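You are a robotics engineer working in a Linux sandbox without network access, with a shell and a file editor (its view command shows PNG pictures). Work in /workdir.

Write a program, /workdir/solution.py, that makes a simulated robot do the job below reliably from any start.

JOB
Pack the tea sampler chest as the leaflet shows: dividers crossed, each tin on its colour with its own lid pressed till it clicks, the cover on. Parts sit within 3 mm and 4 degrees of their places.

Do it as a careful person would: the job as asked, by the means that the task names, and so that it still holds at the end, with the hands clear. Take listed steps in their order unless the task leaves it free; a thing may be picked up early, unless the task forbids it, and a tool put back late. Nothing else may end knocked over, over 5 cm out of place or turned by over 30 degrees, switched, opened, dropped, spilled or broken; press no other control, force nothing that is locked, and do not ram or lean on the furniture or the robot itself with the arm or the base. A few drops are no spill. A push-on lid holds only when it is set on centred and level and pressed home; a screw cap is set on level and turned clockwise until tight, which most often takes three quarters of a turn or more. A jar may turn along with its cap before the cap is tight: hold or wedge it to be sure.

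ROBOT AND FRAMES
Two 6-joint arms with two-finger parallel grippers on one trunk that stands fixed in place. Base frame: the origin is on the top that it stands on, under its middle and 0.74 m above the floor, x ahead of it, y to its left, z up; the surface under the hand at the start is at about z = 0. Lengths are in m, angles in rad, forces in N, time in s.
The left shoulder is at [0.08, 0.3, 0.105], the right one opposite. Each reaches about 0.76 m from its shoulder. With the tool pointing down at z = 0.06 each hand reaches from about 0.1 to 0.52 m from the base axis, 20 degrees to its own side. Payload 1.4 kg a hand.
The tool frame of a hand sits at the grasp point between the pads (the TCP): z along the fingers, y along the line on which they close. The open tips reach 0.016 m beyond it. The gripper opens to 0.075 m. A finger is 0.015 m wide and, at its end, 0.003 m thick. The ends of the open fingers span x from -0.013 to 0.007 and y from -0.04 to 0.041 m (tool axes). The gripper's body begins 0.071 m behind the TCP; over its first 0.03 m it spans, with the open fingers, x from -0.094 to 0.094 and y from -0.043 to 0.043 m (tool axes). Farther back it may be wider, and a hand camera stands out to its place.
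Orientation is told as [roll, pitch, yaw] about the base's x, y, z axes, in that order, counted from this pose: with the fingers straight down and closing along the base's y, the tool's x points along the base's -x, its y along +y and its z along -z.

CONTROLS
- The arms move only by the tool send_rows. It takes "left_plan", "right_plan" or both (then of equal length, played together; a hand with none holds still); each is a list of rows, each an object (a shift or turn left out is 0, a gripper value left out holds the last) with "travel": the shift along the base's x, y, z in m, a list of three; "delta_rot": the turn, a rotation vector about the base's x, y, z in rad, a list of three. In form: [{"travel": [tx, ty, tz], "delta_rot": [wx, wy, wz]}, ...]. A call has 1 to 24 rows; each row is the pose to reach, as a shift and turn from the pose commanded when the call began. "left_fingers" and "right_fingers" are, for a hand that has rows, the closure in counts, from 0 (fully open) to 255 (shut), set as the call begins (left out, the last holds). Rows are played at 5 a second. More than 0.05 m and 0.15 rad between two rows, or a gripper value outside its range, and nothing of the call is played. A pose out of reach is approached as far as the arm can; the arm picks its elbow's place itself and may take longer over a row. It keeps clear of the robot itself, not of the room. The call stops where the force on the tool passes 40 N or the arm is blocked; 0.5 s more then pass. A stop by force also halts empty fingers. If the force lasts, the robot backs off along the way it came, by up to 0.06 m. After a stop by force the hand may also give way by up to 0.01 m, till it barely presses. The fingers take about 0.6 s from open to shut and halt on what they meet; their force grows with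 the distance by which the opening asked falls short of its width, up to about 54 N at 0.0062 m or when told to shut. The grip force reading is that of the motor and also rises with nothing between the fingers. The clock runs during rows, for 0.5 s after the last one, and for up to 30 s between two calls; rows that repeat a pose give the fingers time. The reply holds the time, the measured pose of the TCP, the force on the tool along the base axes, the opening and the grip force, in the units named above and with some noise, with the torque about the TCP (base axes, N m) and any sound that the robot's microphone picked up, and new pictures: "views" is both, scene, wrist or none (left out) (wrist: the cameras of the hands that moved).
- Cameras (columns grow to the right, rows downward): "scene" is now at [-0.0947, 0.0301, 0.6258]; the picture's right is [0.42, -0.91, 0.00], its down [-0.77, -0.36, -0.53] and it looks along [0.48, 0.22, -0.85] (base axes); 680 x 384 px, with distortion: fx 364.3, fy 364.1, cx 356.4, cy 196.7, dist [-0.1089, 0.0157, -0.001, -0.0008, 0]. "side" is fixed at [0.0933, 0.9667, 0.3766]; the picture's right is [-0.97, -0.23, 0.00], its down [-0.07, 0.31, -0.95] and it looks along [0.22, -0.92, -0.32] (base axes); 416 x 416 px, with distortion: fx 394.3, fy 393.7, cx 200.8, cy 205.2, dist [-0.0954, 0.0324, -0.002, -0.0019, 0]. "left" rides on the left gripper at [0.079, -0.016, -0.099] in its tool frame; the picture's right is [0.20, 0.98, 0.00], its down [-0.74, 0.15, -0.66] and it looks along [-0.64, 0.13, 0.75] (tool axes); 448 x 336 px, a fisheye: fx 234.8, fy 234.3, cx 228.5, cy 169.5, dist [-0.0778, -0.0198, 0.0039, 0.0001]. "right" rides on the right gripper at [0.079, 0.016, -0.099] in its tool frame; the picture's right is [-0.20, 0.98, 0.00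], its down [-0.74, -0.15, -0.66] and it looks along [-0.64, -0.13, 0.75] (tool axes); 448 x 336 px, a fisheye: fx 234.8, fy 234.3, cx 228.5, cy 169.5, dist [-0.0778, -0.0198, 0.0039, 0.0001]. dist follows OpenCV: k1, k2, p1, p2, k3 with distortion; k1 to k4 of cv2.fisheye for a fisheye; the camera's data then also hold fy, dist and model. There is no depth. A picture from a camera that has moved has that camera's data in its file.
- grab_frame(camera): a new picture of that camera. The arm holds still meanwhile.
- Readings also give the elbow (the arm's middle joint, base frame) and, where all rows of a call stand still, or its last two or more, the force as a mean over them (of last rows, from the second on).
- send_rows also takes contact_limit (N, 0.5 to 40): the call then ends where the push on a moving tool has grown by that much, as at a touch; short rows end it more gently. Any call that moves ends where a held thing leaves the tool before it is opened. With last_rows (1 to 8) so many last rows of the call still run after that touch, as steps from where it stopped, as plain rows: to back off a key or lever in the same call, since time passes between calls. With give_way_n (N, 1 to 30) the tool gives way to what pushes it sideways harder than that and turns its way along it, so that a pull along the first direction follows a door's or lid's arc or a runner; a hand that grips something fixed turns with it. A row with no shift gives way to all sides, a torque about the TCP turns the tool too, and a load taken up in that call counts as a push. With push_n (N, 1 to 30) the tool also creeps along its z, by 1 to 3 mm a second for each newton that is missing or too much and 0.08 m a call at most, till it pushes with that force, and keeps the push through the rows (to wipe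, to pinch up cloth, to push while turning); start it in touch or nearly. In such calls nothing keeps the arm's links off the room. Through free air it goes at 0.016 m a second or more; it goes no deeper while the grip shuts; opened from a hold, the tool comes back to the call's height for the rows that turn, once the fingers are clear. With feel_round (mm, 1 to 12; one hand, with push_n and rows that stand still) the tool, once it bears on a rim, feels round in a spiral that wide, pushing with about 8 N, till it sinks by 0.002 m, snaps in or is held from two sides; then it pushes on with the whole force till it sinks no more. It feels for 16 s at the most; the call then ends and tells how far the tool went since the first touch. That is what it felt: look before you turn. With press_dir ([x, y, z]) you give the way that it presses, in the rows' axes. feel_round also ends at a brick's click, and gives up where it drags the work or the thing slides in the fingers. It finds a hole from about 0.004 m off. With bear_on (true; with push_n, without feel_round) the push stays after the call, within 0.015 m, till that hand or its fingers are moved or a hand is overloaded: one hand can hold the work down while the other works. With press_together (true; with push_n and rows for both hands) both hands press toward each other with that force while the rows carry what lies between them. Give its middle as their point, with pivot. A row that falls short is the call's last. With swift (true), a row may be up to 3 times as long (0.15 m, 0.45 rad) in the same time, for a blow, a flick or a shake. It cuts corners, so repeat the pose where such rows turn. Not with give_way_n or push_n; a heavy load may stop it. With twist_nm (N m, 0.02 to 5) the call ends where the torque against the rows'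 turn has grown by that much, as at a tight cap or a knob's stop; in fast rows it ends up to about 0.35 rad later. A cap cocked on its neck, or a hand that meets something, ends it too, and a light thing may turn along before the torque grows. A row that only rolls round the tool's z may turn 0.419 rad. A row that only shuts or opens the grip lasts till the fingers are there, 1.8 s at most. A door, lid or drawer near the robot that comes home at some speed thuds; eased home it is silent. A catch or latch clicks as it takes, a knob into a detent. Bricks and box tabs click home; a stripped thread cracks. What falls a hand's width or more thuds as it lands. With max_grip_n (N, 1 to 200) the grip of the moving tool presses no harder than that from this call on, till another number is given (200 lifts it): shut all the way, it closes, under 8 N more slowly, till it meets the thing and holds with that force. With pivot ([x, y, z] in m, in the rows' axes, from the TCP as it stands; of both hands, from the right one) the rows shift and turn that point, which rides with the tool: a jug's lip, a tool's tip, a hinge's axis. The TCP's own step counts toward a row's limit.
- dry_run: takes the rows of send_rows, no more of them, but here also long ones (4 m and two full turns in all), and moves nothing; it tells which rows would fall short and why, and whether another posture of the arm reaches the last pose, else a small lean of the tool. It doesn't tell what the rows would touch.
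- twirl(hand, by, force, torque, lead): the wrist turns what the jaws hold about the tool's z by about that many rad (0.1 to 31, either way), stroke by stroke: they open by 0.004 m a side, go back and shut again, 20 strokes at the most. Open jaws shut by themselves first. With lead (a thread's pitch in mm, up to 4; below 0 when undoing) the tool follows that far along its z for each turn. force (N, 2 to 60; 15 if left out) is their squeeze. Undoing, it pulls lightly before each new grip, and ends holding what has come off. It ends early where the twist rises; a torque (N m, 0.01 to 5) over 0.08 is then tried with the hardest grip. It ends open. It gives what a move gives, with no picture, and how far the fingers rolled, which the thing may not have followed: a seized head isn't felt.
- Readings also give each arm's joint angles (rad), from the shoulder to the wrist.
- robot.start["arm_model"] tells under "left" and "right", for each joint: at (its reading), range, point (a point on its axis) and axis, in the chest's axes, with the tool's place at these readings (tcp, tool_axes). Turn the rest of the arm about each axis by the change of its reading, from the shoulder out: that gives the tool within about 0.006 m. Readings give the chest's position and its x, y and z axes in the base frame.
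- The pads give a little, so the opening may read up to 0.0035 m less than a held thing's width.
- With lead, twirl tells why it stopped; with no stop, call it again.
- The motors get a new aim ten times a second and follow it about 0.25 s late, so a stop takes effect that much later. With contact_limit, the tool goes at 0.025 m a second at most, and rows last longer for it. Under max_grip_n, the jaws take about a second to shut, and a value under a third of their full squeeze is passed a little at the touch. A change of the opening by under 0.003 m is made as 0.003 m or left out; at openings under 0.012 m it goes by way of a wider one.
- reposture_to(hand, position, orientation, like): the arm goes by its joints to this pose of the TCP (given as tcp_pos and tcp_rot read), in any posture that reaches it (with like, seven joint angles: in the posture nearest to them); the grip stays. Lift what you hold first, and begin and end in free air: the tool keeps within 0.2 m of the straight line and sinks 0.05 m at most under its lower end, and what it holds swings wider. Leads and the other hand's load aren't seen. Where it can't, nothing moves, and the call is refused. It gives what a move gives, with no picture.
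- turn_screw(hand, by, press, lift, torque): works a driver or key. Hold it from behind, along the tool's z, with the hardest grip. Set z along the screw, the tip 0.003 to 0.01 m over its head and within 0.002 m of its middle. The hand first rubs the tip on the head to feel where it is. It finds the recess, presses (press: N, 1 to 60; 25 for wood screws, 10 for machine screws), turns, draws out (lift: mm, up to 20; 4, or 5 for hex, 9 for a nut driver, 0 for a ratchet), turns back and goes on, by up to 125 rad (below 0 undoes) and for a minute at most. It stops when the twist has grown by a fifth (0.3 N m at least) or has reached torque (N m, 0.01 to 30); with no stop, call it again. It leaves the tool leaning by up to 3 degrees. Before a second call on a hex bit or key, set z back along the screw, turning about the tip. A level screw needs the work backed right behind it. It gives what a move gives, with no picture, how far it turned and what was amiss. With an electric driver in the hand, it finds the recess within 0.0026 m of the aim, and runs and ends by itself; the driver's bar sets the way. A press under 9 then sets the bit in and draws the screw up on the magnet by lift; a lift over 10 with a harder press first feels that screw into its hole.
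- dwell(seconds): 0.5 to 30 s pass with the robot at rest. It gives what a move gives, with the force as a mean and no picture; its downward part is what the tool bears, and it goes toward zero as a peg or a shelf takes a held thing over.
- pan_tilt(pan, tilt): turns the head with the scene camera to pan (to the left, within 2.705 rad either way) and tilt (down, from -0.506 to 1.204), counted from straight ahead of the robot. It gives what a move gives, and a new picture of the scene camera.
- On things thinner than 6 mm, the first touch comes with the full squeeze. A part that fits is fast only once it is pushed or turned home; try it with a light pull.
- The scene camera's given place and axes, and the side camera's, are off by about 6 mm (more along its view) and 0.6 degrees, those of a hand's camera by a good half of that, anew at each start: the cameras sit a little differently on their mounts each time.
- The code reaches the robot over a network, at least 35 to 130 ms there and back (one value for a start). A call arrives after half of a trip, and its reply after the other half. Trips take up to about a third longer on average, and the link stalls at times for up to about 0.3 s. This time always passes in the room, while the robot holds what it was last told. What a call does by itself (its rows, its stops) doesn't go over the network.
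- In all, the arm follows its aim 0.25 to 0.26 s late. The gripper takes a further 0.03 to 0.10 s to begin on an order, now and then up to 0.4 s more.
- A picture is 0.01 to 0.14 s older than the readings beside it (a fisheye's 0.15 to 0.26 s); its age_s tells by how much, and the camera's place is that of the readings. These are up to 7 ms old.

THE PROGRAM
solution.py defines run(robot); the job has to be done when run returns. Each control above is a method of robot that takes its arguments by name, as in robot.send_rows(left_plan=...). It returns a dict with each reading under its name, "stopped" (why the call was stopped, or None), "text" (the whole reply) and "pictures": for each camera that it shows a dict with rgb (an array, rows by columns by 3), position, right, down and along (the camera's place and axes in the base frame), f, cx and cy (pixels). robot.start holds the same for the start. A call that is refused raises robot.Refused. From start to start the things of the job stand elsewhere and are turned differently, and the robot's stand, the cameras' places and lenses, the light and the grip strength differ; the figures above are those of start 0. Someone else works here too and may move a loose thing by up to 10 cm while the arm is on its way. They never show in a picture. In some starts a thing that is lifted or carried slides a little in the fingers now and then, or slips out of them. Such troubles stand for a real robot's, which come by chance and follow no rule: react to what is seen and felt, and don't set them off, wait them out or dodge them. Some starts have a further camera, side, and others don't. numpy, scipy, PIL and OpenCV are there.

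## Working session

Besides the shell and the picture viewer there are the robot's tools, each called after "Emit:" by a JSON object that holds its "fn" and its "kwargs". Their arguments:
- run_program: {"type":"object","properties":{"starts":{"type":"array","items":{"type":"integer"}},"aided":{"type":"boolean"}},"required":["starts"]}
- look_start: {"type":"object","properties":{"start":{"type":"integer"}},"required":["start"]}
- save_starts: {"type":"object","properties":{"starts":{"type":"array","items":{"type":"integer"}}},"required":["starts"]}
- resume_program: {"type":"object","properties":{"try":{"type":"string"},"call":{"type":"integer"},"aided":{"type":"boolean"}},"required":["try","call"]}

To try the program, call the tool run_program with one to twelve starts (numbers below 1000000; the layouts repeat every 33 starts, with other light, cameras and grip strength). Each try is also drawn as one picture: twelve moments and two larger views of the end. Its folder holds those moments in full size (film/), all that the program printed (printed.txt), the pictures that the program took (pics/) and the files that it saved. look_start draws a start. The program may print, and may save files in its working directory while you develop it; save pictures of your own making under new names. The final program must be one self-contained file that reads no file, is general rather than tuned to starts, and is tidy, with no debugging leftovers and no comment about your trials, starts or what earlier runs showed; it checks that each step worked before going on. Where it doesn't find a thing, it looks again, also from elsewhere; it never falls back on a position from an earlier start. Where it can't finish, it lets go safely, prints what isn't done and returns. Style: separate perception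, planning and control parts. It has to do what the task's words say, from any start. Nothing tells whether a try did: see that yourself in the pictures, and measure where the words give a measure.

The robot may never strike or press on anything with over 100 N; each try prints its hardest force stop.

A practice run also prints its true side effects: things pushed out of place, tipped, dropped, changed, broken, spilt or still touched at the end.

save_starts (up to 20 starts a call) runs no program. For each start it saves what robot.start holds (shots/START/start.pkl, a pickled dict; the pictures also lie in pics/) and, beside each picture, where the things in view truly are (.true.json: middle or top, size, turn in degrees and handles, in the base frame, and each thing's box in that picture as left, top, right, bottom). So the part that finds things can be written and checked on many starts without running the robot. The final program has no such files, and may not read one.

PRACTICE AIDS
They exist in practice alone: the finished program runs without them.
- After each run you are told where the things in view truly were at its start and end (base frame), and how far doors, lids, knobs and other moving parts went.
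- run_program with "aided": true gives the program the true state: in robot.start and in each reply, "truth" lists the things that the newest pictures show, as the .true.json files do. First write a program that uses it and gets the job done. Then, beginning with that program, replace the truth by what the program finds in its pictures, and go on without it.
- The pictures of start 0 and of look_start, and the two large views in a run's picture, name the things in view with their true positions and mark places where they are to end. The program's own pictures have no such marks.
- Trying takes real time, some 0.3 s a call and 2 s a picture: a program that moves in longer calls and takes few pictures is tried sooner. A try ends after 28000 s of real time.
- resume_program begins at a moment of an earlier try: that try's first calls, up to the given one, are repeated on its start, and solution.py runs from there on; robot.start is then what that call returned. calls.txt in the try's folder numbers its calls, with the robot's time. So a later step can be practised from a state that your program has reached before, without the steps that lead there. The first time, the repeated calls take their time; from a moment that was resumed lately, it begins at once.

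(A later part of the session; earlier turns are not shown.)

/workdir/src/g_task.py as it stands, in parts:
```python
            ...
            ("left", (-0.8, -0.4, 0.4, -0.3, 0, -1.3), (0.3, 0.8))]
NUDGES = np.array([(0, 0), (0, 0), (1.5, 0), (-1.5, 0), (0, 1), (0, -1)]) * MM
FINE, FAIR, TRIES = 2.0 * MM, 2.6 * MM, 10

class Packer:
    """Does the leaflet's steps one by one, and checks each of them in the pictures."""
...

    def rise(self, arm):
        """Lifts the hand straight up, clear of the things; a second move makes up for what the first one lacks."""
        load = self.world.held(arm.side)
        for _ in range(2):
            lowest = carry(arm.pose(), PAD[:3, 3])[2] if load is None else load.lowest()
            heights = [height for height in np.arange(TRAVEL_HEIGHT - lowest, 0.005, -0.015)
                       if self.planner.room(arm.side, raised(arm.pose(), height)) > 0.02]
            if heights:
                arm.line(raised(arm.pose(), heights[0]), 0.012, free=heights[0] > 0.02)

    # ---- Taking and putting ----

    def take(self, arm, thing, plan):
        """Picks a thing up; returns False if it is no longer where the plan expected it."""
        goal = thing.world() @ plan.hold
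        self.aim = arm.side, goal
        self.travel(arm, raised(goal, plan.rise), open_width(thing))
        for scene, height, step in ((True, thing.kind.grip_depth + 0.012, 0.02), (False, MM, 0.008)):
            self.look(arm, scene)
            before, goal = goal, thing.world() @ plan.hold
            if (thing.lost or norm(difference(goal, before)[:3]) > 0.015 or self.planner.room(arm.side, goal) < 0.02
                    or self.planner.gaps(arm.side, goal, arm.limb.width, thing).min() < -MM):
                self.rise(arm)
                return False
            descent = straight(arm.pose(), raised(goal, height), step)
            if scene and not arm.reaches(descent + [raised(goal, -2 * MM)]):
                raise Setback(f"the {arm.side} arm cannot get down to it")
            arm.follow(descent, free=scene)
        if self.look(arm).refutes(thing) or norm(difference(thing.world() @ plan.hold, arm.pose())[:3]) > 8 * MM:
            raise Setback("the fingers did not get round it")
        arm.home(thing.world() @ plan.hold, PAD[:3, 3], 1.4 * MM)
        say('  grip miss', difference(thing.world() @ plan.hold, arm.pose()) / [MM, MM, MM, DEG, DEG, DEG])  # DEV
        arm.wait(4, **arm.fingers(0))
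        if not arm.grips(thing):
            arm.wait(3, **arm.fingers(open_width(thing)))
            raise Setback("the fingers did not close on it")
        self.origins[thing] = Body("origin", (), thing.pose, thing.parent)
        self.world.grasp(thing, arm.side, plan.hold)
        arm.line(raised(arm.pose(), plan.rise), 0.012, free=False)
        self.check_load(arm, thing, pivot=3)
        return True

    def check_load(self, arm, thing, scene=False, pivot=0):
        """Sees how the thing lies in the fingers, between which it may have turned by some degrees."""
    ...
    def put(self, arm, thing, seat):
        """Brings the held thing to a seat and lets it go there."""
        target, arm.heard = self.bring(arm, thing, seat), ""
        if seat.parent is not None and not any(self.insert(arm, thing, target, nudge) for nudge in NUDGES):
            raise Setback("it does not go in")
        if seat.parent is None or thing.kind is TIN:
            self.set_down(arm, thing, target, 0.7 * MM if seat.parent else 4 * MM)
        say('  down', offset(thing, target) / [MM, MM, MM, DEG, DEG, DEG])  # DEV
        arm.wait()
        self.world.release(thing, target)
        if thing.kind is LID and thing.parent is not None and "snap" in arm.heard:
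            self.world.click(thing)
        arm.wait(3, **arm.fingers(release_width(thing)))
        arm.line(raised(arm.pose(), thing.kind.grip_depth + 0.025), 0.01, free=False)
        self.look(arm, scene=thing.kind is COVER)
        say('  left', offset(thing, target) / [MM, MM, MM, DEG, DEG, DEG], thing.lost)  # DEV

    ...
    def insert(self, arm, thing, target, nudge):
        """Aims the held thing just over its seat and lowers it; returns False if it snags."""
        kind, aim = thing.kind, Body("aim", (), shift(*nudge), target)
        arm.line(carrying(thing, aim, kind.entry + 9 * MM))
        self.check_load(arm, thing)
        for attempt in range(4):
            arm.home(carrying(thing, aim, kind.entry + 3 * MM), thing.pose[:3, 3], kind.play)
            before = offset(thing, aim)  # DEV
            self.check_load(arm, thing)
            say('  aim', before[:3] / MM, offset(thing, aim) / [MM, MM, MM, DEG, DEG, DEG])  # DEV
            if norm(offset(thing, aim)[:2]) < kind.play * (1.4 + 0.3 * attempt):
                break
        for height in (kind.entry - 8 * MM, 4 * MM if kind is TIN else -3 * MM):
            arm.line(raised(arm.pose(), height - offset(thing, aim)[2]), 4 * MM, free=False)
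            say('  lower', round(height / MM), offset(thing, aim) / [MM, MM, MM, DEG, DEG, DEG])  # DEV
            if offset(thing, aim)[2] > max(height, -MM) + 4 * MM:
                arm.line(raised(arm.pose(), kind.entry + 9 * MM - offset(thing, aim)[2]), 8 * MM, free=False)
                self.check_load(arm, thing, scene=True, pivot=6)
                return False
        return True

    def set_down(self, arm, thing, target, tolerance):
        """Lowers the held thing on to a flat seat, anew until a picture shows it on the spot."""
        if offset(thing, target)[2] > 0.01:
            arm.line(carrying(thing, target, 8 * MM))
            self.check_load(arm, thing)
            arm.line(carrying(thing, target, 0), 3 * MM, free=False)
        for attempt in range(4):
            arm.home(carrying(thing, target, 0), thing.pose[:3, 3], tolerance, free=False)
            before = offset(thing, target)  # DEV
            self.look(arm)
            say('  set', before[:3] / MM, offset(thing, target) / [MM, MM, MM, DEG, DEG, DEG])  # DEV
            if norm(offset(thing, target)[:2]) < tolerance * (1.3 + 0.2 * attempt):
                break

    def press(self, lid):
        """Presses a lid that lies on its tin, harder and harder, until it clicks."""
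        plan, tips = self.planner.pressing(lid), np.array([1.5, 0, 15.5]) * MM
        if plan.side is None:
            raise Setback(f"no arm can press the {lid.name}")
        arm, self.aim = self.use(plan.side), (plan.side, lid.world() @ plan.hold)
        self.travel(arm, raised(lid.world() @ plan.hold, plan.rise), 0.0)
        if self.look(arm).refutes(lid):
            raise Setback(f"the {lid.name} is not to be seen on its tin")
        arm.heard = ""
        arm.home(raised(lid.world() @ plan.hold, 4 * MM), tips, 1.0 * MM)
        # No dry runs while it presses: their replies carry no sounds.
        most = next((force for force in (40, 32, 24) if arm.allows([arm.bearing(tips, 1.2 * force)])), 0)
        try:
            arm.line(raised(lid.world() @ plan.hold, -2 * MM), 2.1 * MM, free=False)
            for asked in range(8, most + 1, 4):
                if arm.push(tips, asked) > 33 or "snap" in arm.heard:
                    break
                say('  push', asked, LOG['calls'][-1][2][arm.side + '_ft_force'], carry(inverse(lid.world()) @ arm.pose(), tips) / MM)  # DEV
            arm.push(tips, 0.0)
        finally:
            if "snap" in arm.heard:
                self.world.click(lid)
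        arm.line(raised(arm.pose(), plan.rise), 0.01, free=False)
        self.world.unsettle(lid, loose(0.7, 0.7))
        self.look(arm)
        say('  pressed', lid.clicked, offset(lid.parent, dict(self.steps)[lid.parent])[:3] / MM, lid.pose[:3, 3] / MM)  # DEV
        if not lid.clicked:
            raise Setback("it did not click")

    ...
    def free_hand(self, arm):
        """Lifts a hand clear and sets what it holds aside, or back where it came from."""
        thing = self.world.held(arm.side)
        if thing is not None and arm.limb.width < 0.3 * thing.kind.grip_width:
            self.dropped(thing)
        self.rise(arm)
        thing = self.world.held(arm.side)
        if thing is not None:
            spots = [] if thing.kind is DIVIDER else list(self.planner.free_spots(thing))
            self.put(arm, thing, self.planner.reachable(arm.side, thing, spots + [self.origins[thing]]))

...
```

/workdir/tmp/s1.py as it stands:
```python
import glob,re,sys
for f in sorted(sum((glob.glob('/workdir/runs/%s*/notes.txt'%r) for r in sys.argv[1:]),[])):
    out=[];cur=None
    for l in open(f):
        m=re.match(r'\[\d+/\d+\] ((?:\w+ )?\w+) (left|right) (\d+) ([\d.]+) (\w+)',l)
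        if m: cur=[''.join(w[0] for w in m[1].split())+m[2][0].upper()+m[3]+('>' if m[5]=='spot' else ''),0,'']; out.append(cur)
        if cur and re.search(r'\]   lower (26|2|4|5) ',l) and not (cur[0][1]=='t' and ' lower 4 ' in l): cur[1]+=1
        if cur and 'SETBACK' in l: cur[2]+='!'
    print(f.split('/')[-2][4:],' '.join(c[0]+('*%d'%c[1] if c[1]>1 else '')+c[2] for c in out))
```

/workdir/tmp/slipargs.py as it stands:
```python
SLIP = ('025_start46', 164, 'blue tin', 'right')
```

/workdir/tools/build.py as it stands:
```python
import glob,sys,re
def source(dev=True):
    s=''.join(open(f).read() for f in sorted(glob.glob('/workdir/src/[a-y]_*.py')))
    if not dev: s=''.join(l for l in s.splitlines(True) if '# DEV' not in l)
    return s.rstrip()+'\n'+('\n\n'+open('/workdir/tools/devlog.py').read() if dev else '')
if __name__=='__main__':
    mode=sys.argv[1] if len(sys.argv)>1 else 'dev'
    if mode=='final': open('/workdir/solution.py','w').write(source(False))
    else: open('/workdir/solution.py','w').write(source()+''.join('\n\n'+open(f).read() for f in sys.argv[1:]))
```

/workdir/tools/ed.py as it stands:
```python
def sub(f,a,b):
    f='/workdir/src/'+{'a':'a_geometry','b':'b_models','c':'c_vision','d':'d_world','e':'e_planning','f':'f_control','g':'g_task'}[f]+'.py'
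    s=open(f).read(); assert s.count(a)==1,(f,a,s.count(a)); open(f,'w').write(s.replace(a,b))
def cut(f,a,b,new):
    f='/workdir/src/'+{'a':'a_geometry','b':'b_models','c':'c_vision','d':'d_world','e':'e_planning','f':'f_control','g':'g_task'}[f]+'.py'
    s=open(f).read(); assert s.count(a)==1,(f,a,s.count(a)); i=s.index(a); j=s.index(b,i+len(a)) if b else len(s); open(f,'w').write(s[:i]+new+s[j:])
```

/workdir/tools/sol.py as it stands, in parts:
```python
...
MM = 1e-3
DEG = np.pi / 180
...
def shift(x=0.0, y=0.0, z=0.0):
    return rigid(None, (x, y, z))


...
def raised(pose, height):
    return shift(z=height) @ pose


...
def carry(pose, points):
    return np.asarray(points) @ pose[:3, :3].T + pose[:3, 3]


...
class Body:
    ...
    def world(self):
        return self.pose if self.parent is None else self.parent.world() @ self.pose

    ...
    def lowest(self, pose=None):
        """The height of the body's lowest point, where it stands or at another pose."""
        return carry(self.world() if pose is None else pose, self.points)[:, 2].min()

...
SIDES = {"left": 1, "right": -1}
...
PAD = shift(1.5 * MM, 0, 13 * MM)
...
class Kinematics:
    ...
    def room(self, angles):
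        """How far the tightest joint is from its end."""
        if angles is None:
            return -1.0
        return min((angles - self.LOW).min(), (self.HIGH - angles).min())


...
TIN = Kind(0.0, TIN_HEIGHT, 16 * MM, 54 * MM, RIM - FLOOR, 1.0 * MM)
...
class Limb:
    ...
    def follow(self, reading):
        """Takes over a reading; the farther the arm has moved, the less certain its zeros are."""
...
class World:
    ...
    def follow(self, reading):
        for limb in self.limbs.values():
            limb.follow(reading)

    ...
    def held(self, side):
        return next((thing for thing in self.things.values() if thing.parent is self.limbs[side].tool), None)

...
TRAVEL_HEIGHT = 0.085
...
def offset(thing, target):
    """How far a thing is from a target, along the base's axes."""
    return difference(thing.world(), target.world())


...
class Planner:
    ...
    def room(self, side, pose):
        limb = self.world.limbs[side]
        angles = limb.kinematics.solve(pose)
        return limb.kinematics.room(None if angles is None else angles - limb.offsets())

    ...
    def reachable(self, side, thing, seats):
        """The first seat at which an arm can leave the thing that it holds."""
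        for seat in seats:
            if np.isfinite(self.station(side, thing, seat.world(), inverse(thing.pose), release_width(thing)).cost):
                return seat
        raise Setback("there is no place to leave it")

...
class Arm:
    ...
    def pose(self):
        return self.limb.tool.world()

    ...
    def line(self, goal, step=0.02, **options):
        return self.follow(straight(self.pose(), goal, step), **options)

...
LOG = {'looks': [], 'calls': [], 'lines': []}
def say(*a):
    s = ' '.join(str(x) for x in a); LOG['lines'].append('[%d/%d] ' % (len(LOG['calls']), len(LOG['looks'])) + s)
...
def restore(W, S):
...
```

```bash
cd /workdir; python3 tmp/s1.py 037; grep -n "red lid left\|red lid right" -A75 runs/037_start53/notes.txt | grep -v ' home \| look \|lower' | head -30 | cut -c1-200; echo; grep -v ' home ' runs/037_start86/notes.txt | sed -n '14,75p' | cut -c1-200
```

```text
start119 ddL50*3 pdL50 rtR40 ytR30 gtL30 btL30 rlL40*2 ylR20 glL30 blL20 cR68> cR30
start152 ddL50*2! ddL50*7! ddL50*3! ddL50*7! ddL50*8! ddL50*3 pdL55 rtR40 ytR30 gtL30 btL30 rlL40 rtR40 ylR20 glL30 blL20 gtL30 cR68>! cR68> rtR45*3 cR40
start53 ddL50*4 pdL50*2 rtR40*2 ytR30 gtL30 btL30 rlL40 ylR20 glL30 blL30 gtL30! gtL40 cR68> cR30
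start86 ddL50! ddL50*6!!!!!!!!!!!
296:[254/90] red lid left 40 3.6 seat [0.  0.  6.5] 0 0
299-[257/92]       truth che [ 8.9  2.4 -0. ] yaw 1 tilt 0/0
301-[260/93]       truth che [ 8.9  2.4 -0. ] yaw 1 tilt 0/0
303-[262/94]       truth che [ 9.   2.7 -0. ] yaw 0 tilt 0/0
305-[262/94]   grip miss [-0.4  0.3 -1.5  0.2  0.1  0.1]
307-[265/95]       truth che [ 9.   2.4 -0. ] yaw 0 tilt 0/0 | rl [-0.2 -0.5  0.2] yaw 0 tilt 0/0
310-[268/97]       truth rl [ 1.2 -1.4  1.5] yaw 0 tilt 0/0
312-[271/98]       truth rl [-0.1 -1.1 -0.3] yaw 0 tilt 1/1
315-[272/99]       truth rl [-0.3 -1.1 -0. ] yaw 0 tilt 1/1
316-[272/99]   aim [-0.3  0.  12.6] [-0.4  0.  12.9  0.3  0.4 -0.1]
319-[274/99]   down [ 0.5 -0.6  0.4 -0.  -0.2 -0.1]
321-[278/100]   left [-0.   0.   0.9  0.  -0.   0. ] False
324-[285/101]       TEXT heard: snap
327-[291/102]   pressed True [-1.2 -0.   0. ] [-0.   0.  47.8]
328-[291/102] yellow lid right 20 1.5 seat [-0.   0.   6.5] 0 0
335-[300/106]   grip miss [ 1.3 -0.6  1.1  0.   0.2 -0.4]
337-[303/107]       truth che [ 8.5  3.1 -0. ] yaw 0 tilt 0/0 | yl [-0.8 -1.1 -0.2] yaw 0 tilt 0/0
340-[306/109]       truth yl [0.7 0.1 2.9] yaw 0 tilt 0/1
342-[309/110]       truth yl [-0.4 -0.8 -0.3] yaw 0 tilt 1/1
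347-[312/111]       truth yl [ 0.4 -0.8 -0.2] yaw 0 tilt 0/0
348-[312/111]   aim [ 0.1  0.2 14.2] [ 0.3  0.3 14.7 -0.2 -0.3  0.1]
351-[314/111]   down [-0.4 -0.1  0.7  0.1 -0.8  0.1]
353-[318/112]   left [ 0.   0.   1.2 -0.1  0.   0. ] False
357-[325/113]   push 8 [-2.2, -1.0, 6.0] [-0.4 -0.7 15.1]
358-[326/113]   push 12 [-0.3, 0.3, 11.3] [-0.9 -0.8 13.7]
359-[327/113]   push 16 [1.4, 0.3, 17.7] [-1.7 -1.  12.7]
360-[328/113]       TEXT heard: snap
362-[331/114]   pressed True [-1.5 -0.9  0. ] [ 0.   0.  47.6]
363-[331/114] green lid left 30 1.8 seat [0.  0.  6.5] 0 0
369-[342/118]   grip miss [ 0.1 -0.2  0.2  0.1 -0.1 -0.1]

[25/9] SETBACK The dark divider a pose is out of the left arm's reach
[26/9]       resync [ -1.2  23.1 -48.   22.    0.7  -0. ]
[29/10]       look scene lea=121/142 che=514/567 cov=593/688 blo=87/120 pd!7/27 rt=75/89 gt=109/123 yt=117/124 bt=59/61 yl=81/89 bl=83/90 gl=88/90 rl=90/91
[29/11]       look left dd=32/35 blo=79/100 pd=45/49 cov=140/179
[29/11]       truth dd [ 1.8 -1.4 -0.2] yaw 0 tilt 2/0
[32/12]       look left dd=29/34 blo=86/115 pd=28/39 cov=164/198
[32/12]       truth dd [ 0.4 -0.5 -8.2] yaw -0 tilt 1/2
[39/13]       look left dd=32/35 blo!59/130 pd!19/42 cov!32/197
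[39/13]       truth dd [ 1.7  0.3 -8.5] yaw -0 tilt 1/3
[39/13]   aim [ 0.6  0.  37.7] [ 0.9  0.1 38.   0.3 -0.5 -0. ]
[41/14]       look left dd=34/36 blo!56/130 pd!19/43 cov!33/198
[41/14]       truth dd [ 1.7 -0.4 -8.7] yaw -0 tilt 1/3
[41/14]   aim [-0.2  0.3 37.6] [-0.   0.4 37.8  0.4 -0.5 -0. ]
[42/14]   lower 26 [-0.2  0.5 25.2  0.4 -0.5 -0. ]
[43/14]   lower -3 [-0.7  0.6  2.1  0.3 -0.9 -0. ]
[43/14]   down [-0.7  0.6  2.1  0.3 -0.9 -0. ]
[47/15]       look left dd!25/58 blo=57/81 pd=35/44 cov=152/195
[47/15]   left [0. 0. 0. 0. 0. 0.] False
[47/15] dark divider left 50 16.2 seat [28.  -0.  24.6] 1 0
[50/16]       look scene lea=119/142 che=518/566 cov=591/688 blo=101/121 pd!7/23 rt=76/89 gt=106/123 yt=117/124 bt=76/78 yl=81/89 bl=84/90 gl=88/90 rl=90/92
[50/17]       look left dd=46/85 blo=37/47 pd=43/48 cov=140/181
[53/18]       look left dd=25/51 blo=45/77 pd=27/39 cov=149/187
[55/19]       look left dd=14/22 blo=60/78 pd=19/32 cov=116/119
[58/19]   grip miss [-1.  -0.4  0.7  0.1 -0.1  0.2]
[61/20]       look left dd=35/37 blo=97/131 pd=40/49 cov=153/202
[61/20]       truth dd [-1.9 -3.2 -0.5] yaw -0 tilt 3/1
[64/21]       look scene lea=110/142 che=306/336 rt=78/89 gt=102/123 yt=117/124 yl=80/89 bl=84/90 gl=87/90 rl=90/91
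[64/22]       look left che=333/380 dd=24/29 cov=364/576 pd=21/32 blo=80/95
[64/22]       truth dd [-2.3 -1.3 -0.6] yaw -0 tilt 2/3
[67/23]       look left che=319/387 dd=17/20 cov=341/523 pd=11/21 blo=42/59 bt=17/23
[67/23]       truth dd [-1.9 -1.5  0.6] yaw -1 tilt 1/1
[72/24]       look left che=266/357 dd=10/21 cov=318/451 pd!3/14 blo=17/23 bt=22/25
[72/24]       truth dd [-1.4 -1.5 -0.5] yaw -0 tilt 1/0
[72/24]   aim [ 0.2 -0.5 38.2] [-0.5 -0.3 37.   0.5  0.1 -0.2]
[73/24]   lower 26 [ 0.5  0.9 30.4  0.9 -0.6 -0. ]
[75/25]       look scene lea=110/142 che=210/240 rt=78/89 gt=104/123 yt=117/124 yl=78/89 bl=82/90 gl=88/90 rl=90/91
[75/26]       look left che=242/352 dd=16/20 cov=314/447 pd=8/14 blo=16/18 bt=23/25
[75/26]       truth dd [-2.1 -0.7 -1.3] yaw -0 tilt 1/2
[77/27]       look left che=271/354 dd=12/20 cov=315/450 pd=9/14 blo=13/17 bt=22/23
[77/27]       truth dd [-2.5 -0.7 -0.2] yaw -0 tilt 1/1
[84/28]       look left che=250/350 dd=15/20 cov=309/445 pd=14/16 blo=13/16
[84/28]       truth dd [-2.5 -0.5 -0.6] yaw 0 tilt 0/2
[84/28]   aim [ 0.5  0.4 37. ] [ 1.5  1.6 36.9  0.2  0.1  0.1]
[89/29]       look left che=260/349 dd=14/20 cov=299/444 pd=11/14 blo=13/16
[89/29]       truth dd [-2.1 -1.2 -0.7] yaw -0 tilt 0/2
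[89/29]   aim [-0.1 -0.2 37.6] [-0.  -0.1 37.8  0.1 -0.1 -0.2]
[90/29]   lower 26 [-0.  -0.  30.4  0.2 -0.  -0.2]
[92/30]       look scene lea=110/142 che=220/247 rt=76/89 gt=104/123 yt=118/124 yl=80/89 bl=81/90 gl=87/90 rl=90/91
[92/31]       look left che=268/355 dd=13/19 cov=312/451 pd=11/14 blo=13/20 bt=23/24
[92/31]       truth dd [-2.  -0.4 -1.3] yaw -0 tilt 1/2
[94/32]       look left che=300/374 dd=17/20 cov=288/467 pd=12/16 blo=37/52 bt=22/25
[94/32]       truth dd [-1.7 -1.4 -0.9] yaw 0 tilt 0/2
[101/33]       look left che=263/347 dd=13/20 cov=306/444 pd=11/16 blo=12/15 bt=24/25
[101/33]       truth dd [-1.6 -0.4 -1.2] yaw 0 tilt 0/2
[101/33]   aim [-0.  -0.7 37.2] [-0.2 -0.8 37.3  0.  -0.2  0.1]
[110/34]       look left che=253/340 dd=15/20 cov=309/441 pd=10/14 blo=12/15 bt=24/27
[110/34]       truth dd [-2.1 -1.1 -0.8] yaw 0 tilt 0/2
[110/34]   aim [-0.7 -0.2 36.3] [-0.7 -0.5 36.7  0.1 -0.   0.1]
[112/35]       look left che=253/340 dd=16/20 cov=298/440 pd=12/16 blo=12/15 bt=27/28
[112/35]       truth dd [-2.  -0.7 -1. ] yaw 0 tilt 0/2
[112/35]   aim [-0.5 -0.2 36.7] [-0.6 -0.1 36.5 -0.1 -0.1  0.2]
[113/35]   lower 26 [ 0.7 -0.3 28.6 -0.2 -0.5  0.3]
```

```bash
cd /workdir; cat tools/mk.sh tools/resume.py tools/slip.py; sed -n '60,75p' runs/037_start86/calls.txt | cut -c1-150; grep -n "aim\|lower" runs/037_start152/notes.txt | sed -n '5,60p' | cut -c1-110 | paste - - | head -30
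```

```text
#!/bin/bash
# mk.sh RUN CALL THING SIDE
echo "SLIP = ('$1', $2, '$3', '$4')" > /workdir/tmp/slipargs.py
cd /workdir; python3 tools/build.py tmp/slipargs.py tools/slip.py
def resumed(robot, run, look):
    import glob
    L = pickle.load(open(glob.glob('/workdir/runs/%s*' % run)[0] + '/log.pkl', 'rb'))
    P = Packer(robot); restore(P.world, L['looks'][look - 1][4]); P.world.follow(robot.start)
    return P
def _run(robot):
    import glob
    run, call, name, side = SLIP
    L = pickle.load(open(glob.glob('/workdir/runs/%s*' % run)[0] + '/log.pkl', 'rb'))
    P = Packer(robot); restore(P.world, [l for l in L['looks'] if l[3] <= call][-1][4]); P.world.follow(robot.start)
    P.world.limbs[side].command = P.world.limbs[side].read
    t = P.world.things[name]; t.attach(None); P.world.lose(t)
    P.recover(); P.see = (lambda see: lambda reply, cams: see(reply, cams) if reply is not robot.start else None)(P.see)
    P.steps = P.steps[:[s[0] for s in P.steps].index(t) + 1]
    P.run()
60 91.3 s send_rows
61 92.1 s send_rows
62 92.4 s dry_run
63 96.0 s send_rows
64 96.8 s send_rows
65 97.5 s dry_run
66 98.7 s send_rows
67 99.5 s send_rows
68 101.2 s send_rows
69 102.7 s send_rows
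70 104.1 s send_rows
71 105.5 s send_rows
72 106.3 s send_rows
73 108.0 s send_rows
74 109.2 s send_rows
75 110.1 s send_rows
78:[74/19]   aim [ 0.1  0.5 34.8] [ 0.1  0.4 34.6  0.2  0.1 -0.1]	79:[75/19]   lower 26 [ 0.6  0.3 27.4  0.2 -0.1 -0.1]
80:[76/19]   lower -3 [ 4.  -0.6  0.7  0.  -0.7 -0.1]	106:[103/29]   aim [ 0.   0.3 38.4] [ 0.1  0.3 38.   0.5  0.1 -0.1]
107:[104/29]   lower 26 [ 4.8 -1.5 35.3  0.  -1.3  0.1]	117:[110/33]   aim [ 0.1 -0.3 35.9] [ 0.5 -0.1 36.1  0.1 -0.3  0.3]
118:[111/33]   lower 26 [ 4.8 -0.9 34.6 -0.3 -1.7  0.6]	129:[118/37]   aim [-0.1  0.2 36.5] [ 0.1  0.3 36.5 -0.   0.1  0.1]
130:[119/37]   lower 26 [ 5.   1.2 33.6  0.  -1.6  0.6]	140:[125/41]   aim [ 0.1  0.5 36.6] [ 0.8  0.3 36.1 -0.3 -0.1  0.3]
146:[128/42]   aim [ 0.3  0.1 37.1] [ 0.2 -0.4 37.2 -0.4 -0.1  0.2]	147:[129/42]   lower 26 [ 6.1 -1.  33.2 -0.7 -1.9  0.5]
157:[135/46]   aim [-0.3 -0.3 36.7] [-0.8  0.5 36.4 -0.2  0.3  0. ]	164:[139/47]   aim [-0.3 -0.  36.7] [ 2.3  0.1 37.4 -0.4 -0.1 -1. ]
174:[146/48]   aim [ 0.4 -0.4 35.8] [ 0.2 -0.8 35.9  0.2 -0.3 -0.1]	175:[147/48]   lower 26 [ 0.9  0.4 33.5  1.  -1.3  0. ]
192:[160/52]   aim [ 0.4 -0.8 37.4] [ 1.   0.  37.8 -0.  -0.3  0.3]	200:[165/53]   aim [-0.5 -0.3 37.5] [-1.1 -1.1 36.8  0.   0.1  0. ]
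209:[171/54]   aim [-0.3  0.2 35.9] [ 0.3  1.1 36.1 -0.3 -0.   0.4]	219:[178/55]   aim [-0.4  0.5 36.3] [-0.5  0.3 36.4 -0.2  0.1  0.2]
220:[179/55]   lower 26 [ 1.3  1.3 33.4  0.3 -0.9  0.5]	241:[196/61]   aim [-0.3 -0.5 37.8] [ 0.8 -1.1 39.6 -0.3 -0.4  0. ]
250:[202/62]   aim [ 0.  -0.3 38.1] [ 0.5 -0.9 39.1 -0.4 -0.3  0.1]	262:[211/63]   aim [ 0.5 -0.5 37.7] [ 0.6 -0.6 37.8 -0.5 -0.2  0.1]
263:[212/63]   lower 26 [-0.5 -0.4 25.4 -0.5  0.1  0.1]	264:[213/63]   lower -3 [ 0.7 -0.7  0.2 -0.6 -0.4  0.1]
298:[245/73]   aim [ 0.2  0.5 37.3] [ 0.2  0.7 37.5 -0.6 -0.1  0.1]	299:[246/73]   lower 26 [-0.9  1.  26.5 -0.6 -0.2  0.1]
300:[247/73]   lower -3 [ 3.2 -0.1 13.5 -1.  -1.7  0.1]	313:[256/77]   aim [-0.4  0.1 36.9] [-1.  -0.4 36.6 -0.2  0.1  0.1]
325:[265/78]   aim [ 0.3 -0.6 36.9] [-0.  -0.8 36.6 -0.3 -0.2  0.2]	326:[266/78]   lower 26 [-0.6 -0.6 25.7 -0.3 -0.2  0.2]
327:[267/78]   lower -3 [ 4.6 -2.  13.  -0.7 -1.6  0.2]	344:[280/82]   aim [-0.4  0.6 38.2] [-0.9  0.6 38.   0.1  0.2  0.1]
350:[283/83]   aim [ 0.2  0.3 38. ] [-0.1  0.2 38.   0.  -0.1  0.1]	351:[284/83]   lower 26 [-1.6  0.7 25.4  0.1  0.1  0.1]
352:[285/83]   lower -3 [-2.4  0.9  0.4  0.  -0.2  0.1]	376:[310/93]   aim [-0.1  0.1 37.3] [ 0.5  0.2 38.3 -0.2 -0.2  0.1]
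377:[311/93]   lower 26 [ 2.4 -1.7 31.2 -0.5 -0.6  0.1]	390:[320/97]   aim [ 0.2 -0.5 37.2] [ 0.1 -0.4 36.4  0.3  0.1 -0.1]
391:[321/97]   lower 26 [ 3.8 -0.5 30.6  0.2 -1.1  0.3]	403:[329/101]   aim [-0.  -0.5 36.5] [-0.  -0.6 36.5 -0.1 -0.2  0.2]
404:[330/101]   lower 26 [ 1.2  1.3 30.4  0.3 -1.   0.4]	422:[344/105]   aim [-0.2  0.4 37.9] [-0.6  1.  36.8  0.5  0.3 -0.1]
436:[355/106]   aim [ 0.5  0.2 36.3] [ 1.9  0.3 36.1  0.3 -0.2  0.1]	443:[359/107]   aim [ 0.1 -0.1 36.3] [ 0.8 -0.4 35.8  0.4 -0.4 -0.1]
444:[360/107]   lower 26 [ 5.2 -0.1 34.1  0.5 -1.7  0.3]	461:[373/111]   aim [-0.2 -0.7 36. ] [ 0.5 -0.  36.3 -0.6  0.1  0.2]
462:[374/111]   lower 26 [ 2.2 -1.  32.3 -0.8 -0.4  0.2]	475:[383/115]   aim [-0.  -0.1 35.8] [ 0.  -0.  35.5 -0.3 -0.1  0. ]
476:[384/115]   lower 26 [ 0.3  1.1 30.8 -0.3 -0.4  0.2]	490:[395/121]   aim [-0.2  0.  38. ] [-0.7  0.3 34.8  0.3  0.5  0.1]
496:[398/122]   aim [-0.1  0.1 37. ] [-0.1  0.1 36.8  0.1 -0.2  0.2]	497:[399/122]   lower 26 [-0.2  0.1 25.4  0.1 -0.2  0.2]
498:[400/122]   lower -3 [ 0.7 -0.2 -0.1  0.1 -0.4  0.2]	527:[430/132]   aim [ 0.2  0.5 35.9] [-0.   1.1 34.8 -0.2 -0.3  0.3]
```

```bash
cd /workdir; cat > tmp/ed7.py <<'E'
import sys; sys.path.insert(0,'tools')
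from ed import *
cut('g','''        for height in (kind.entry - 8 * MM''','''    def set_down''','''        for height in (kind.entry - 8 * MM, 4 * MM if kind is TIN else -3 * MM):
            low, enough = raised(arm.pose(), height - offset(thing, aim)[2]), max(height, -MM) + 4 * MM
            arm.line(low, 4 * MM, free=False)
            say('  lower', round(height / MM), offset(thing, aim) / [MM, MM, MM, DEG, DEG, DEG])  # DEV
            if offset(thing, aim)[2] > enough:
                arm.follow([shift(*step) @ low for step in RUB], free=False)
                say('  rubbed', offset(thing, aim) / [MM, MM, MM, DEG, DEG, DEG])  # DEV
            if offset(thing, aim)[2] > enough:
                self.lift(arm, kind.entry + 9 * MM - offset(thing, aim)[2])
                self.check_load(arm, thing, scene=True, pivot=6)
                return False
        return True

''')
sub('g','''FINE, FAIR, TRIES''','''# A thing that has snagged is rubbed round this spiral, so that it may find its way in.
RUB = [radius * MM * np.array([np.cos(index * np.pi / 4), np.sin(index * np.pi / 4)])
       for index, radius in enumerate([*np.linspace(1, 3, 19), 1.5, 0])]
FINE, FAIR, TRIES''')
cut('g','''    def rise(self, arm):''','''    # ---- Taking and putting''','''    def lift(self, arm, most):
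        """Lifts the hand straight up, by no more than the arm can."""
        heights = [height for height in np.arange(most, 0.005, -0.005)
                   if self.planner.room(arm.side, raised(arm.pose(), height)) > 0.02]
        if heights:
            arm.line(raised(arm.pose(), heights[0]), 0.011, free=False)

    def rise(self, arm):
        """Lifts the hand clear of the things; a second move makes up for what the first one lacks."""
        load = self.world.held(arm.side)
        for _ in range(2):
            self.lift(arm, TRAVEL_HEIGHT - (carry(arm.pose(), PAD[:3, 3])[2] if load is None else load.lowest()))

''')
sub('g','''        arm.line(raised(arm.pose(), plan.rise), 0.012, free=False)
''','''        self.lift(arm, plan.rise)
''')
sub('g','''        arm.line(raised(arm.pose(), thing.kind.grip_depth + 0.025), 0.01, free=False)
''','''        self.lift(arm, thing.kind.grip_depth + 0.025)
''')
sub('g','''        arm.line(raised(arm.pose(), plan.rise), 0.01, free=False)
''','''        self.lift(arm, plan.rise)
''')
E
python3 tmp/ed7.py; cat > tools/reput.py <<'E'
def _run(robot):
    import glob
    run, call = SLIP[:2]
    L = pickle.load(open(glob.glob('/workdir/runs/%s*' % run)[0] + '/log.pkl', 'rb'))
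    P = Packer(robot); l = [l for l in L['looks'] if l[3] <= call][-1]; assert l[3] == call
    restore(P.world, l[4]); P.world.follow(robot.start)
    side = next(s for s in SIDES if P.world.held(s)); t = P.world.held(side)
    try: P.put(P.arms[side], t, dict(P.steps)[t])
    except Setback as e: print(e)
    print(*[x for x in LOG['lines'] if 'lower' in x or 'rubbed' in x], sep='\n')
E
echo "SLIP=('037_start86',64)" > tmp/slipargs.py; python3 tools/build.py tmp/slipargs.py tools/reput.py
```

```text
(no output)
```

Emit:
{"fn": "resume_program", "kwargs": {"try": "037_start86", "call": 64, "aided": true}}

```text
start 86: the program ran to its end; ended at 181 s after 59 calls; force stops 0; side effects: none; picture: runs/038_start86/film.png
truly, at the start (base frame, m): sampler chest middle [0.517, -0.004, 0.021], turned -156.0 degrees; dark divider middle [0.722, 0.171, 0.025], turned -175.0 degrees; pale divider middle [0.726, 0.119, 0.025], turned -175.0 degrees; red tea tin middle [0.116, -0.032, 0.029], turned 168.0 degrees; yellow tea tin middle [0.273, -0.276, 0.029], turned -27.0 degrees; green tea tin middle [0.317, 0.031, 0.029], turned 164.0 degrees; blue tea tin middle [0.354, 0.281, 0.029], turned -76.0 degrees; chest cover middle [0.768, -0.101, 0.035], turned -158.0 degrees; red tin lid middle [0.345, -0.058, 0.008], turned 16.0 degrees; yellow tin lid middle [0.216, -0.035, 0.008], turned -33.0 degrees; green tin lid middle [0.289, -0.171, 0.008], turned -51.0 degrees; blue tin lid middle [0.224, 0.086, 0.008], turned -2.0 degrees; leaflet middle [0.588, -0.346, 0.133], turned 179.0 degrees; divider block middle [0.724, 0.145, 0.01], turned -175.0 degrees
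truly, at the end (base frame, m): sampler chest middle [0.517, -0.004, 0.021], turned -156.0 degrees; dark divider middle [0.518, -0.004, 0.025], turned -156.0 degrees; pale divider middle [0.726, 0.12, 0.025], turned -174.0 degrees; red tea tin middle [0.116, -0.032, 0.029], turned 168.0 degrees; yellow tea tin middle [0.273, -0.276, 0.029], turned -27.0 degrees; green tea tin middle [0.317, 0.031, 0.029], turned 164.0 degrees; blue tea tin middle [0.354, 0.281, 0.029], turned -76.0 degrees; chest cover middle [0.768, -0.101, 0.035], turned -158.0 degrees; red tin lid middle [0.345, -0.058, 0.008], turned 16.0 degrees; yellow tin lid middle [0.216, -0.035, 0.008], turned -33.0 degrees; green tin lid middle [0.289, -0.171, 0.008], turned -51.0 degrees; blue tin lid middle [0.224, 0.086, 0.008], turned -2.0 degrees; divider block middle [0.724, 0.146, 0.01], turned -174.0 degrees; leaflet middle [0.588, -0.346, 0.133], turned 179.0 degrees
[25/5]   lower 26 [ 1.6 -1.7 31.6 -0.3 -0.4  0.1]
[26/5]   rubbed [-0.6 -1.9 30.6 -0.2 -0.3 -0.1]
[44/9]   lower 26 [ 2.5 -0.8 31.  -0.3 -0.9  0.3]
[45/9]   rubbed [ 2.9 -1.3 30.6 -0.7 -1.1  0.5]
[53/13]   lower 26 [ 0.7 -0.1 29.8 -0.1 -0.1  0.2]
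[54/13]   lower -3 [ 1.2  1.5  0.4  0.3 -0.3  0.3]
tins off r 218.0 y 283.8 g 322.0 b 261.6
calls 58 looks 14 cpu 4 t 181.1
```

```bash
cd /workdir; cat > tmp/ed8.py <<'E'
import sys; sys.path.insert(0,'tools')
from ed import *
cut('g','''            low, enough = raised''','''                self.lift(arm, kind.entry''','''            arm.line(raised(arm.pose(), height - offset(thing, aim)[2]), 4 * MM, free=False)
            say('  lower', round(height / MM), offset(thing, aim) / [MM, MM, MM, DEG, DEG, DEG])  # DEV
            if offset(thing, aim)[2] > max(height, -MM) + 4 * MM:
''')
cut('g','''NUDGES = ''','''FINE, FAIR''','''# By how much the aim at a seat is shifted, from one snag to the next.
NUDGES = np.array([(0, 0), (0, 0), (1.5, 0), (-1.5, 0), (0, 1), (0, -1), (2.5, 0), (-2.5, 0),
                   (1.5, 1), (-1.5, -1), (1.5, -1), (-1.5, 1)]) * MM
''')
sub('g','''            self.put(arm, thing, self.planner.reachable(arm.side, thing, spots + [self.origins[thing]]))''','''            seats = spots + [self.origins[thing], dict(self.steps)[thing]]
            self.put(arm, thing, self.planner.reachable(arm.side, thing, seats))''')
sub('g','''sets what it holds aside, or back where it came from."""''','''sets what it holds aside, back where it came from, or else in its seat."""''')
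E
python3 tmp/ed8.py; grep -v ' home \|lower' runs/037_start152/notes.txt | awk -F'[][/]' '$2>=800' | grep -v "look\|truth\|aim\|push" | cut -c1-150; grep -v ' home \|lower' runs/037_start53/notes.txt | awk -F'[][/]' '$2>=400' | grep -v "look\|truth\|aim\|push" | cut -c1-150
```

```text
[803/246]   set [ 1.  -0.2 -0.1] [ 1.5 -0.1  0.1 -0.1 -0.1 -0.1]
[806/247]   set [ 0.4  0.2 -0.2] [ 0.8  0.3 -0.5  0.2 -0.  -0.4]
[806/247]   down [ 0.8  0.3 -0.5  0.2 -0.  -0.4]
[810/248]   left [-0.7  0.5  0.   0.   0.   0. ] False
[810/248] red lid left 40 3.7 seat [0.  0.  6.5] 0 0
[818/252]   grip miss [ 0.  -0.4 -1.5 -0.2 -0.   0.2]
[833/257]   down [ 0.6 -0.3  0.4 -0.3 -0.6 -0.2]
[837/258]   left [ 0.  -0.   0.9  0.   0.  -0. ] False
[849/259]       TEXT heard: snap
[852/260]   pressed True [-2.5  0.7  0. ] [ 0.   0.  47.4]
[852/260] red tin right 40 13.0 seat [ 0.  0. 42.] 0 0
[861/264]   grip miss [-0.9 -0.3  1.1  0.   0.1 -0.1]
[880/270]   set [ 0.6 -0.5 -0. ] [ 1.9 -1.4  1.3  0.4 -0.3 -0. ]
[885/271]   set [-0.   0.   1.5] [-0.2 -0.2  1.4  0.3 -0.2  0.2]
[885/271]   down [-0.2 -0.2  1.4  0.3 -0.2  0.2]
[889/272]   left [-0.2 -0.2  0.   0.   0.  -0. ] False
[889/272] yellow lid right 20 1.1 seat [-0.   0.   6.5] 0 0
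[897/276]   grip miss [-0.5  1.  -0.1  0.   0.2  0.2]
[913/281]   down [ 0.1  0.4  1.  -0.5  0.1  0.1]
[917/282]   left [0.  0.  1.1 0.  0.  0. ] False
[928/283]       TEXT heard: snap
[931/284]   pressed True [-1.4 -1.1  0. ] [ 0.  -0.  47.7]
[931/284] green lid left 30 1.9 seat [0.  0.  6.5] 0 0
[942/288]   grip miss [-0.2 -1.3  0.6  0.  -0.3 -0.1]
[961/294]   down [-0.1 -0.1  0.6  0.1 -0.3 -0.3]
[965/295]   left [ 0.  -0.   1.1  0.   0.2 -0. ] False
[974/296]       TEXT heard: snap
[977/297]   pressed True [-1.8  0.3  0. ] [-0.   0.  47.6]
[977/297] blue lid left 20 1.4 seat [0.  0.  6.5] 0 0
[985/301]   grip miss [ 0.6 -0.2 -2.3 -0.1 -0.1  0.2]
[990/302]       resync [ -4.2  29.1 -50.3  21.   -1.3   4.2]
[993/304]       resync [  0.9 -11.8  41.4 -17.3  -0.9  -1.8]
[1007/307]   down [ 0.6 -0.   0.4 -0.3 -0.1 -0.1]
[1011/308]   left [ 0.  -0.   1.1  0.1  0.2 -0. ] False
[1021/309]       TEXT heard: snap
[1024/310]   pressed True [-1.4  0.8  0. ] [-0.   0.  47.5]
[1024/310] green tin left 30 15.0 seat [ 0.  0. 42.] 0 0
[1026/310]       resync [  6.7 -22.7  49.6 -26.1  -0.2  -5.7]
[1032/314]   grip miss [-0.8 -0.4  0.7  0.2  0.4  0.1]
[1037/315]       resync [ -1.7  28.7 -61.9  20.5   0.1   0.9]
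[1053/321]   set [-0.1 -0.6 -0.1] [-1.5  0.   0.1  0.   0.5 -0.3]
[1055/322]   set [ 0.6  0.3 -0.1] [ 0.3  0.2  0.2 -0.4  0.4 -0.2]
[1055/322]   down [ 0.3  0.2  0.2 -0.4  0.4 -0.2]
[1059/323]   left [ 0.2 -0.6  0.   0.   0.  -0. ] False
[1059/323] cover right 68 21.5 spot [-2.  0. 64.] 0 0
[1064/323]       resync [ -0.3  17.6 -61.7  30.2   3.1  -0.3]
[1070/327] SETBACK The cover the fingers did not get round it
[1071/327] cover right 68 26.4 spot [-2.  0. 64.] 0 0
[1073/327]       resync [ -0.4 -14.2  42.5 -15.1  -0.7   0.8]
[1079/331]   grip miss [-0.7 -0.1  1.2  0.2 -0.7  0.1]
[1091/338]   set [-2.  -1.9 -2.6] [-1.9 -1.6 -2.3 -0.9  0.7  0.5]
[1091/338]   down [-1.9 -1.6 -2.3 -0.9  0.7  0.5]
[1095/340]   left [-1.4 -1.5  0.   0.   0.   1. ] False
[1095/340] red tin right 45 23.3 seat [ 0.  0. 42.] 0 0
[1105/344]   grip miss [-0.1 -0.6 -2.3 -0.4  0.   0.1]
[1143/358]   set [ 0.2 -0.4  1.9] [ 0.2 -1.2  2.1  0.2 -0.1 -0.1]
[1148/359]   set [ 0.4 -0.8  0.9] [ 0.5 -0.8  0.9  0.2  0.1 -0.1]
[1148/359]   down [ 0.5 -0.8  0.9  0.2  0.1 -0.1]
[1152/360]   left [ 0.4 -0.9  0.   0.   0.  -0. ] False
[1152/360] cover right 40 2.9 seat [ 0. -0. 60.] 0 0
[1161/364]   grip miss [ 0.9 -0.9 -1.4 -0.1  0.4 -0.2]
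[1191/376]   down [ 0.6 -0.2 -2.7  0.  -0.1  0. ]
[1195/378]   left [-0.3  0.   0.   0.   0.   0. ] False
[408/137]       TEXT heard: snap
[411/138]   pressed True [-2.1 -0.   0. ] [ 0.  -0.  47.7]
[411/138] green tin left 30 14.4 seat [ 0.  0. 42.] 0 0
[413/138]       resync [ -0.7  25.7 -47.9  23.8   0.6   6.2]
[420/142]   grip miss [-0.3  0.  -2.3  0.1 -0.3  0. ]
[425/143]       resync [  1.6 -24.5  55.9 -27.7   1.2  -1.1]
[429/146] SETBACK The green tin a pose is out of the left arm's reach
[438/150]   set [ 0.1  0.5 -0.9] [-0.6  0.6 -1.7  0.2  0.2  0.3]
[438/150]   down [-0.6  0.6 -1.7  0.2  0.2  0.3]
[442/151]   left [-2.7  1.7  0.   0.   0.  -0. ] False
[442/151] green tin left 40 11.2 seat [ 0.  0. 42.] 0 0
[451/155]   grip miss [ 1.   1.1  0.2 -0.2  0.   0.1]
[480/162]   set [-0.8  0.5  1.8] [-0.7  0.8  1.3 -0.2  0.5  0.4]
[484/163]   set [0.1 0.5 2.2] [ 1.9 -0.7  1.4  0.2  0.4  0.4]
[494/164]   set [ 1.  -0.6  0.7] [ 1.1 -0.9  0.7  0.1  0.   0.4]
[498/165]   set [-0.1 -0.4  0.6] [-0.1 -0.4  0.7  0.2  0.3  0.4]
[498/165]   down [-0.1 -0.4  0.7  0.2  0.3  0.4]
[502/166]   left [-1.2 -0.9  0.   0.   0.  -0. ] False
[502/166] cover right 68 21.5 spot [-2.  0. 64.] 0 0
[513/170]   grip miss [ 0.4  0.7  1.4  0.3 -0.5  0.1]
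[524/177]   set [-0.8 -1.  -0.6] [-0.7 -0.5 -0.5 -0.5  0.3  0.1]
[524/177]   down [-0.7 -0.5 -0.5 -0.5  0.3  0.1]
[528/179]   left [-0.5 -0.7  0.   0.   0.   0.4] False
[528/179] cover right 30 2.9 seat [ 0.  0. 60.] 0 0
[536/183]   grip miss [-0.4 -0.7 -1.  -0.1  0.1  0.1]
[568/193]   down [-0.3 -0.4  0.1 -0.2 -0.3  0. ]
[572/195]   left [ 0.2  0.1  0.   0.   0.  -0. ] False
```

```bash
cd /workdir; wc -l src/*.py; python3 tools/build.py; python3 -c "import ast;ast.parse(open('solution.py').read())"; ls runs | tail -5
```

```text
  247 src/a_geometry.py
  240 src/b_models.py
  387 src/c_vision.py
  256 src/d_world.py
  309 src/e_planning.py
  140 src/f_control.py
  350 src/g_task.py
 1929 total
037_start119
037_start152
037_start53
037_start86
038_start86
```

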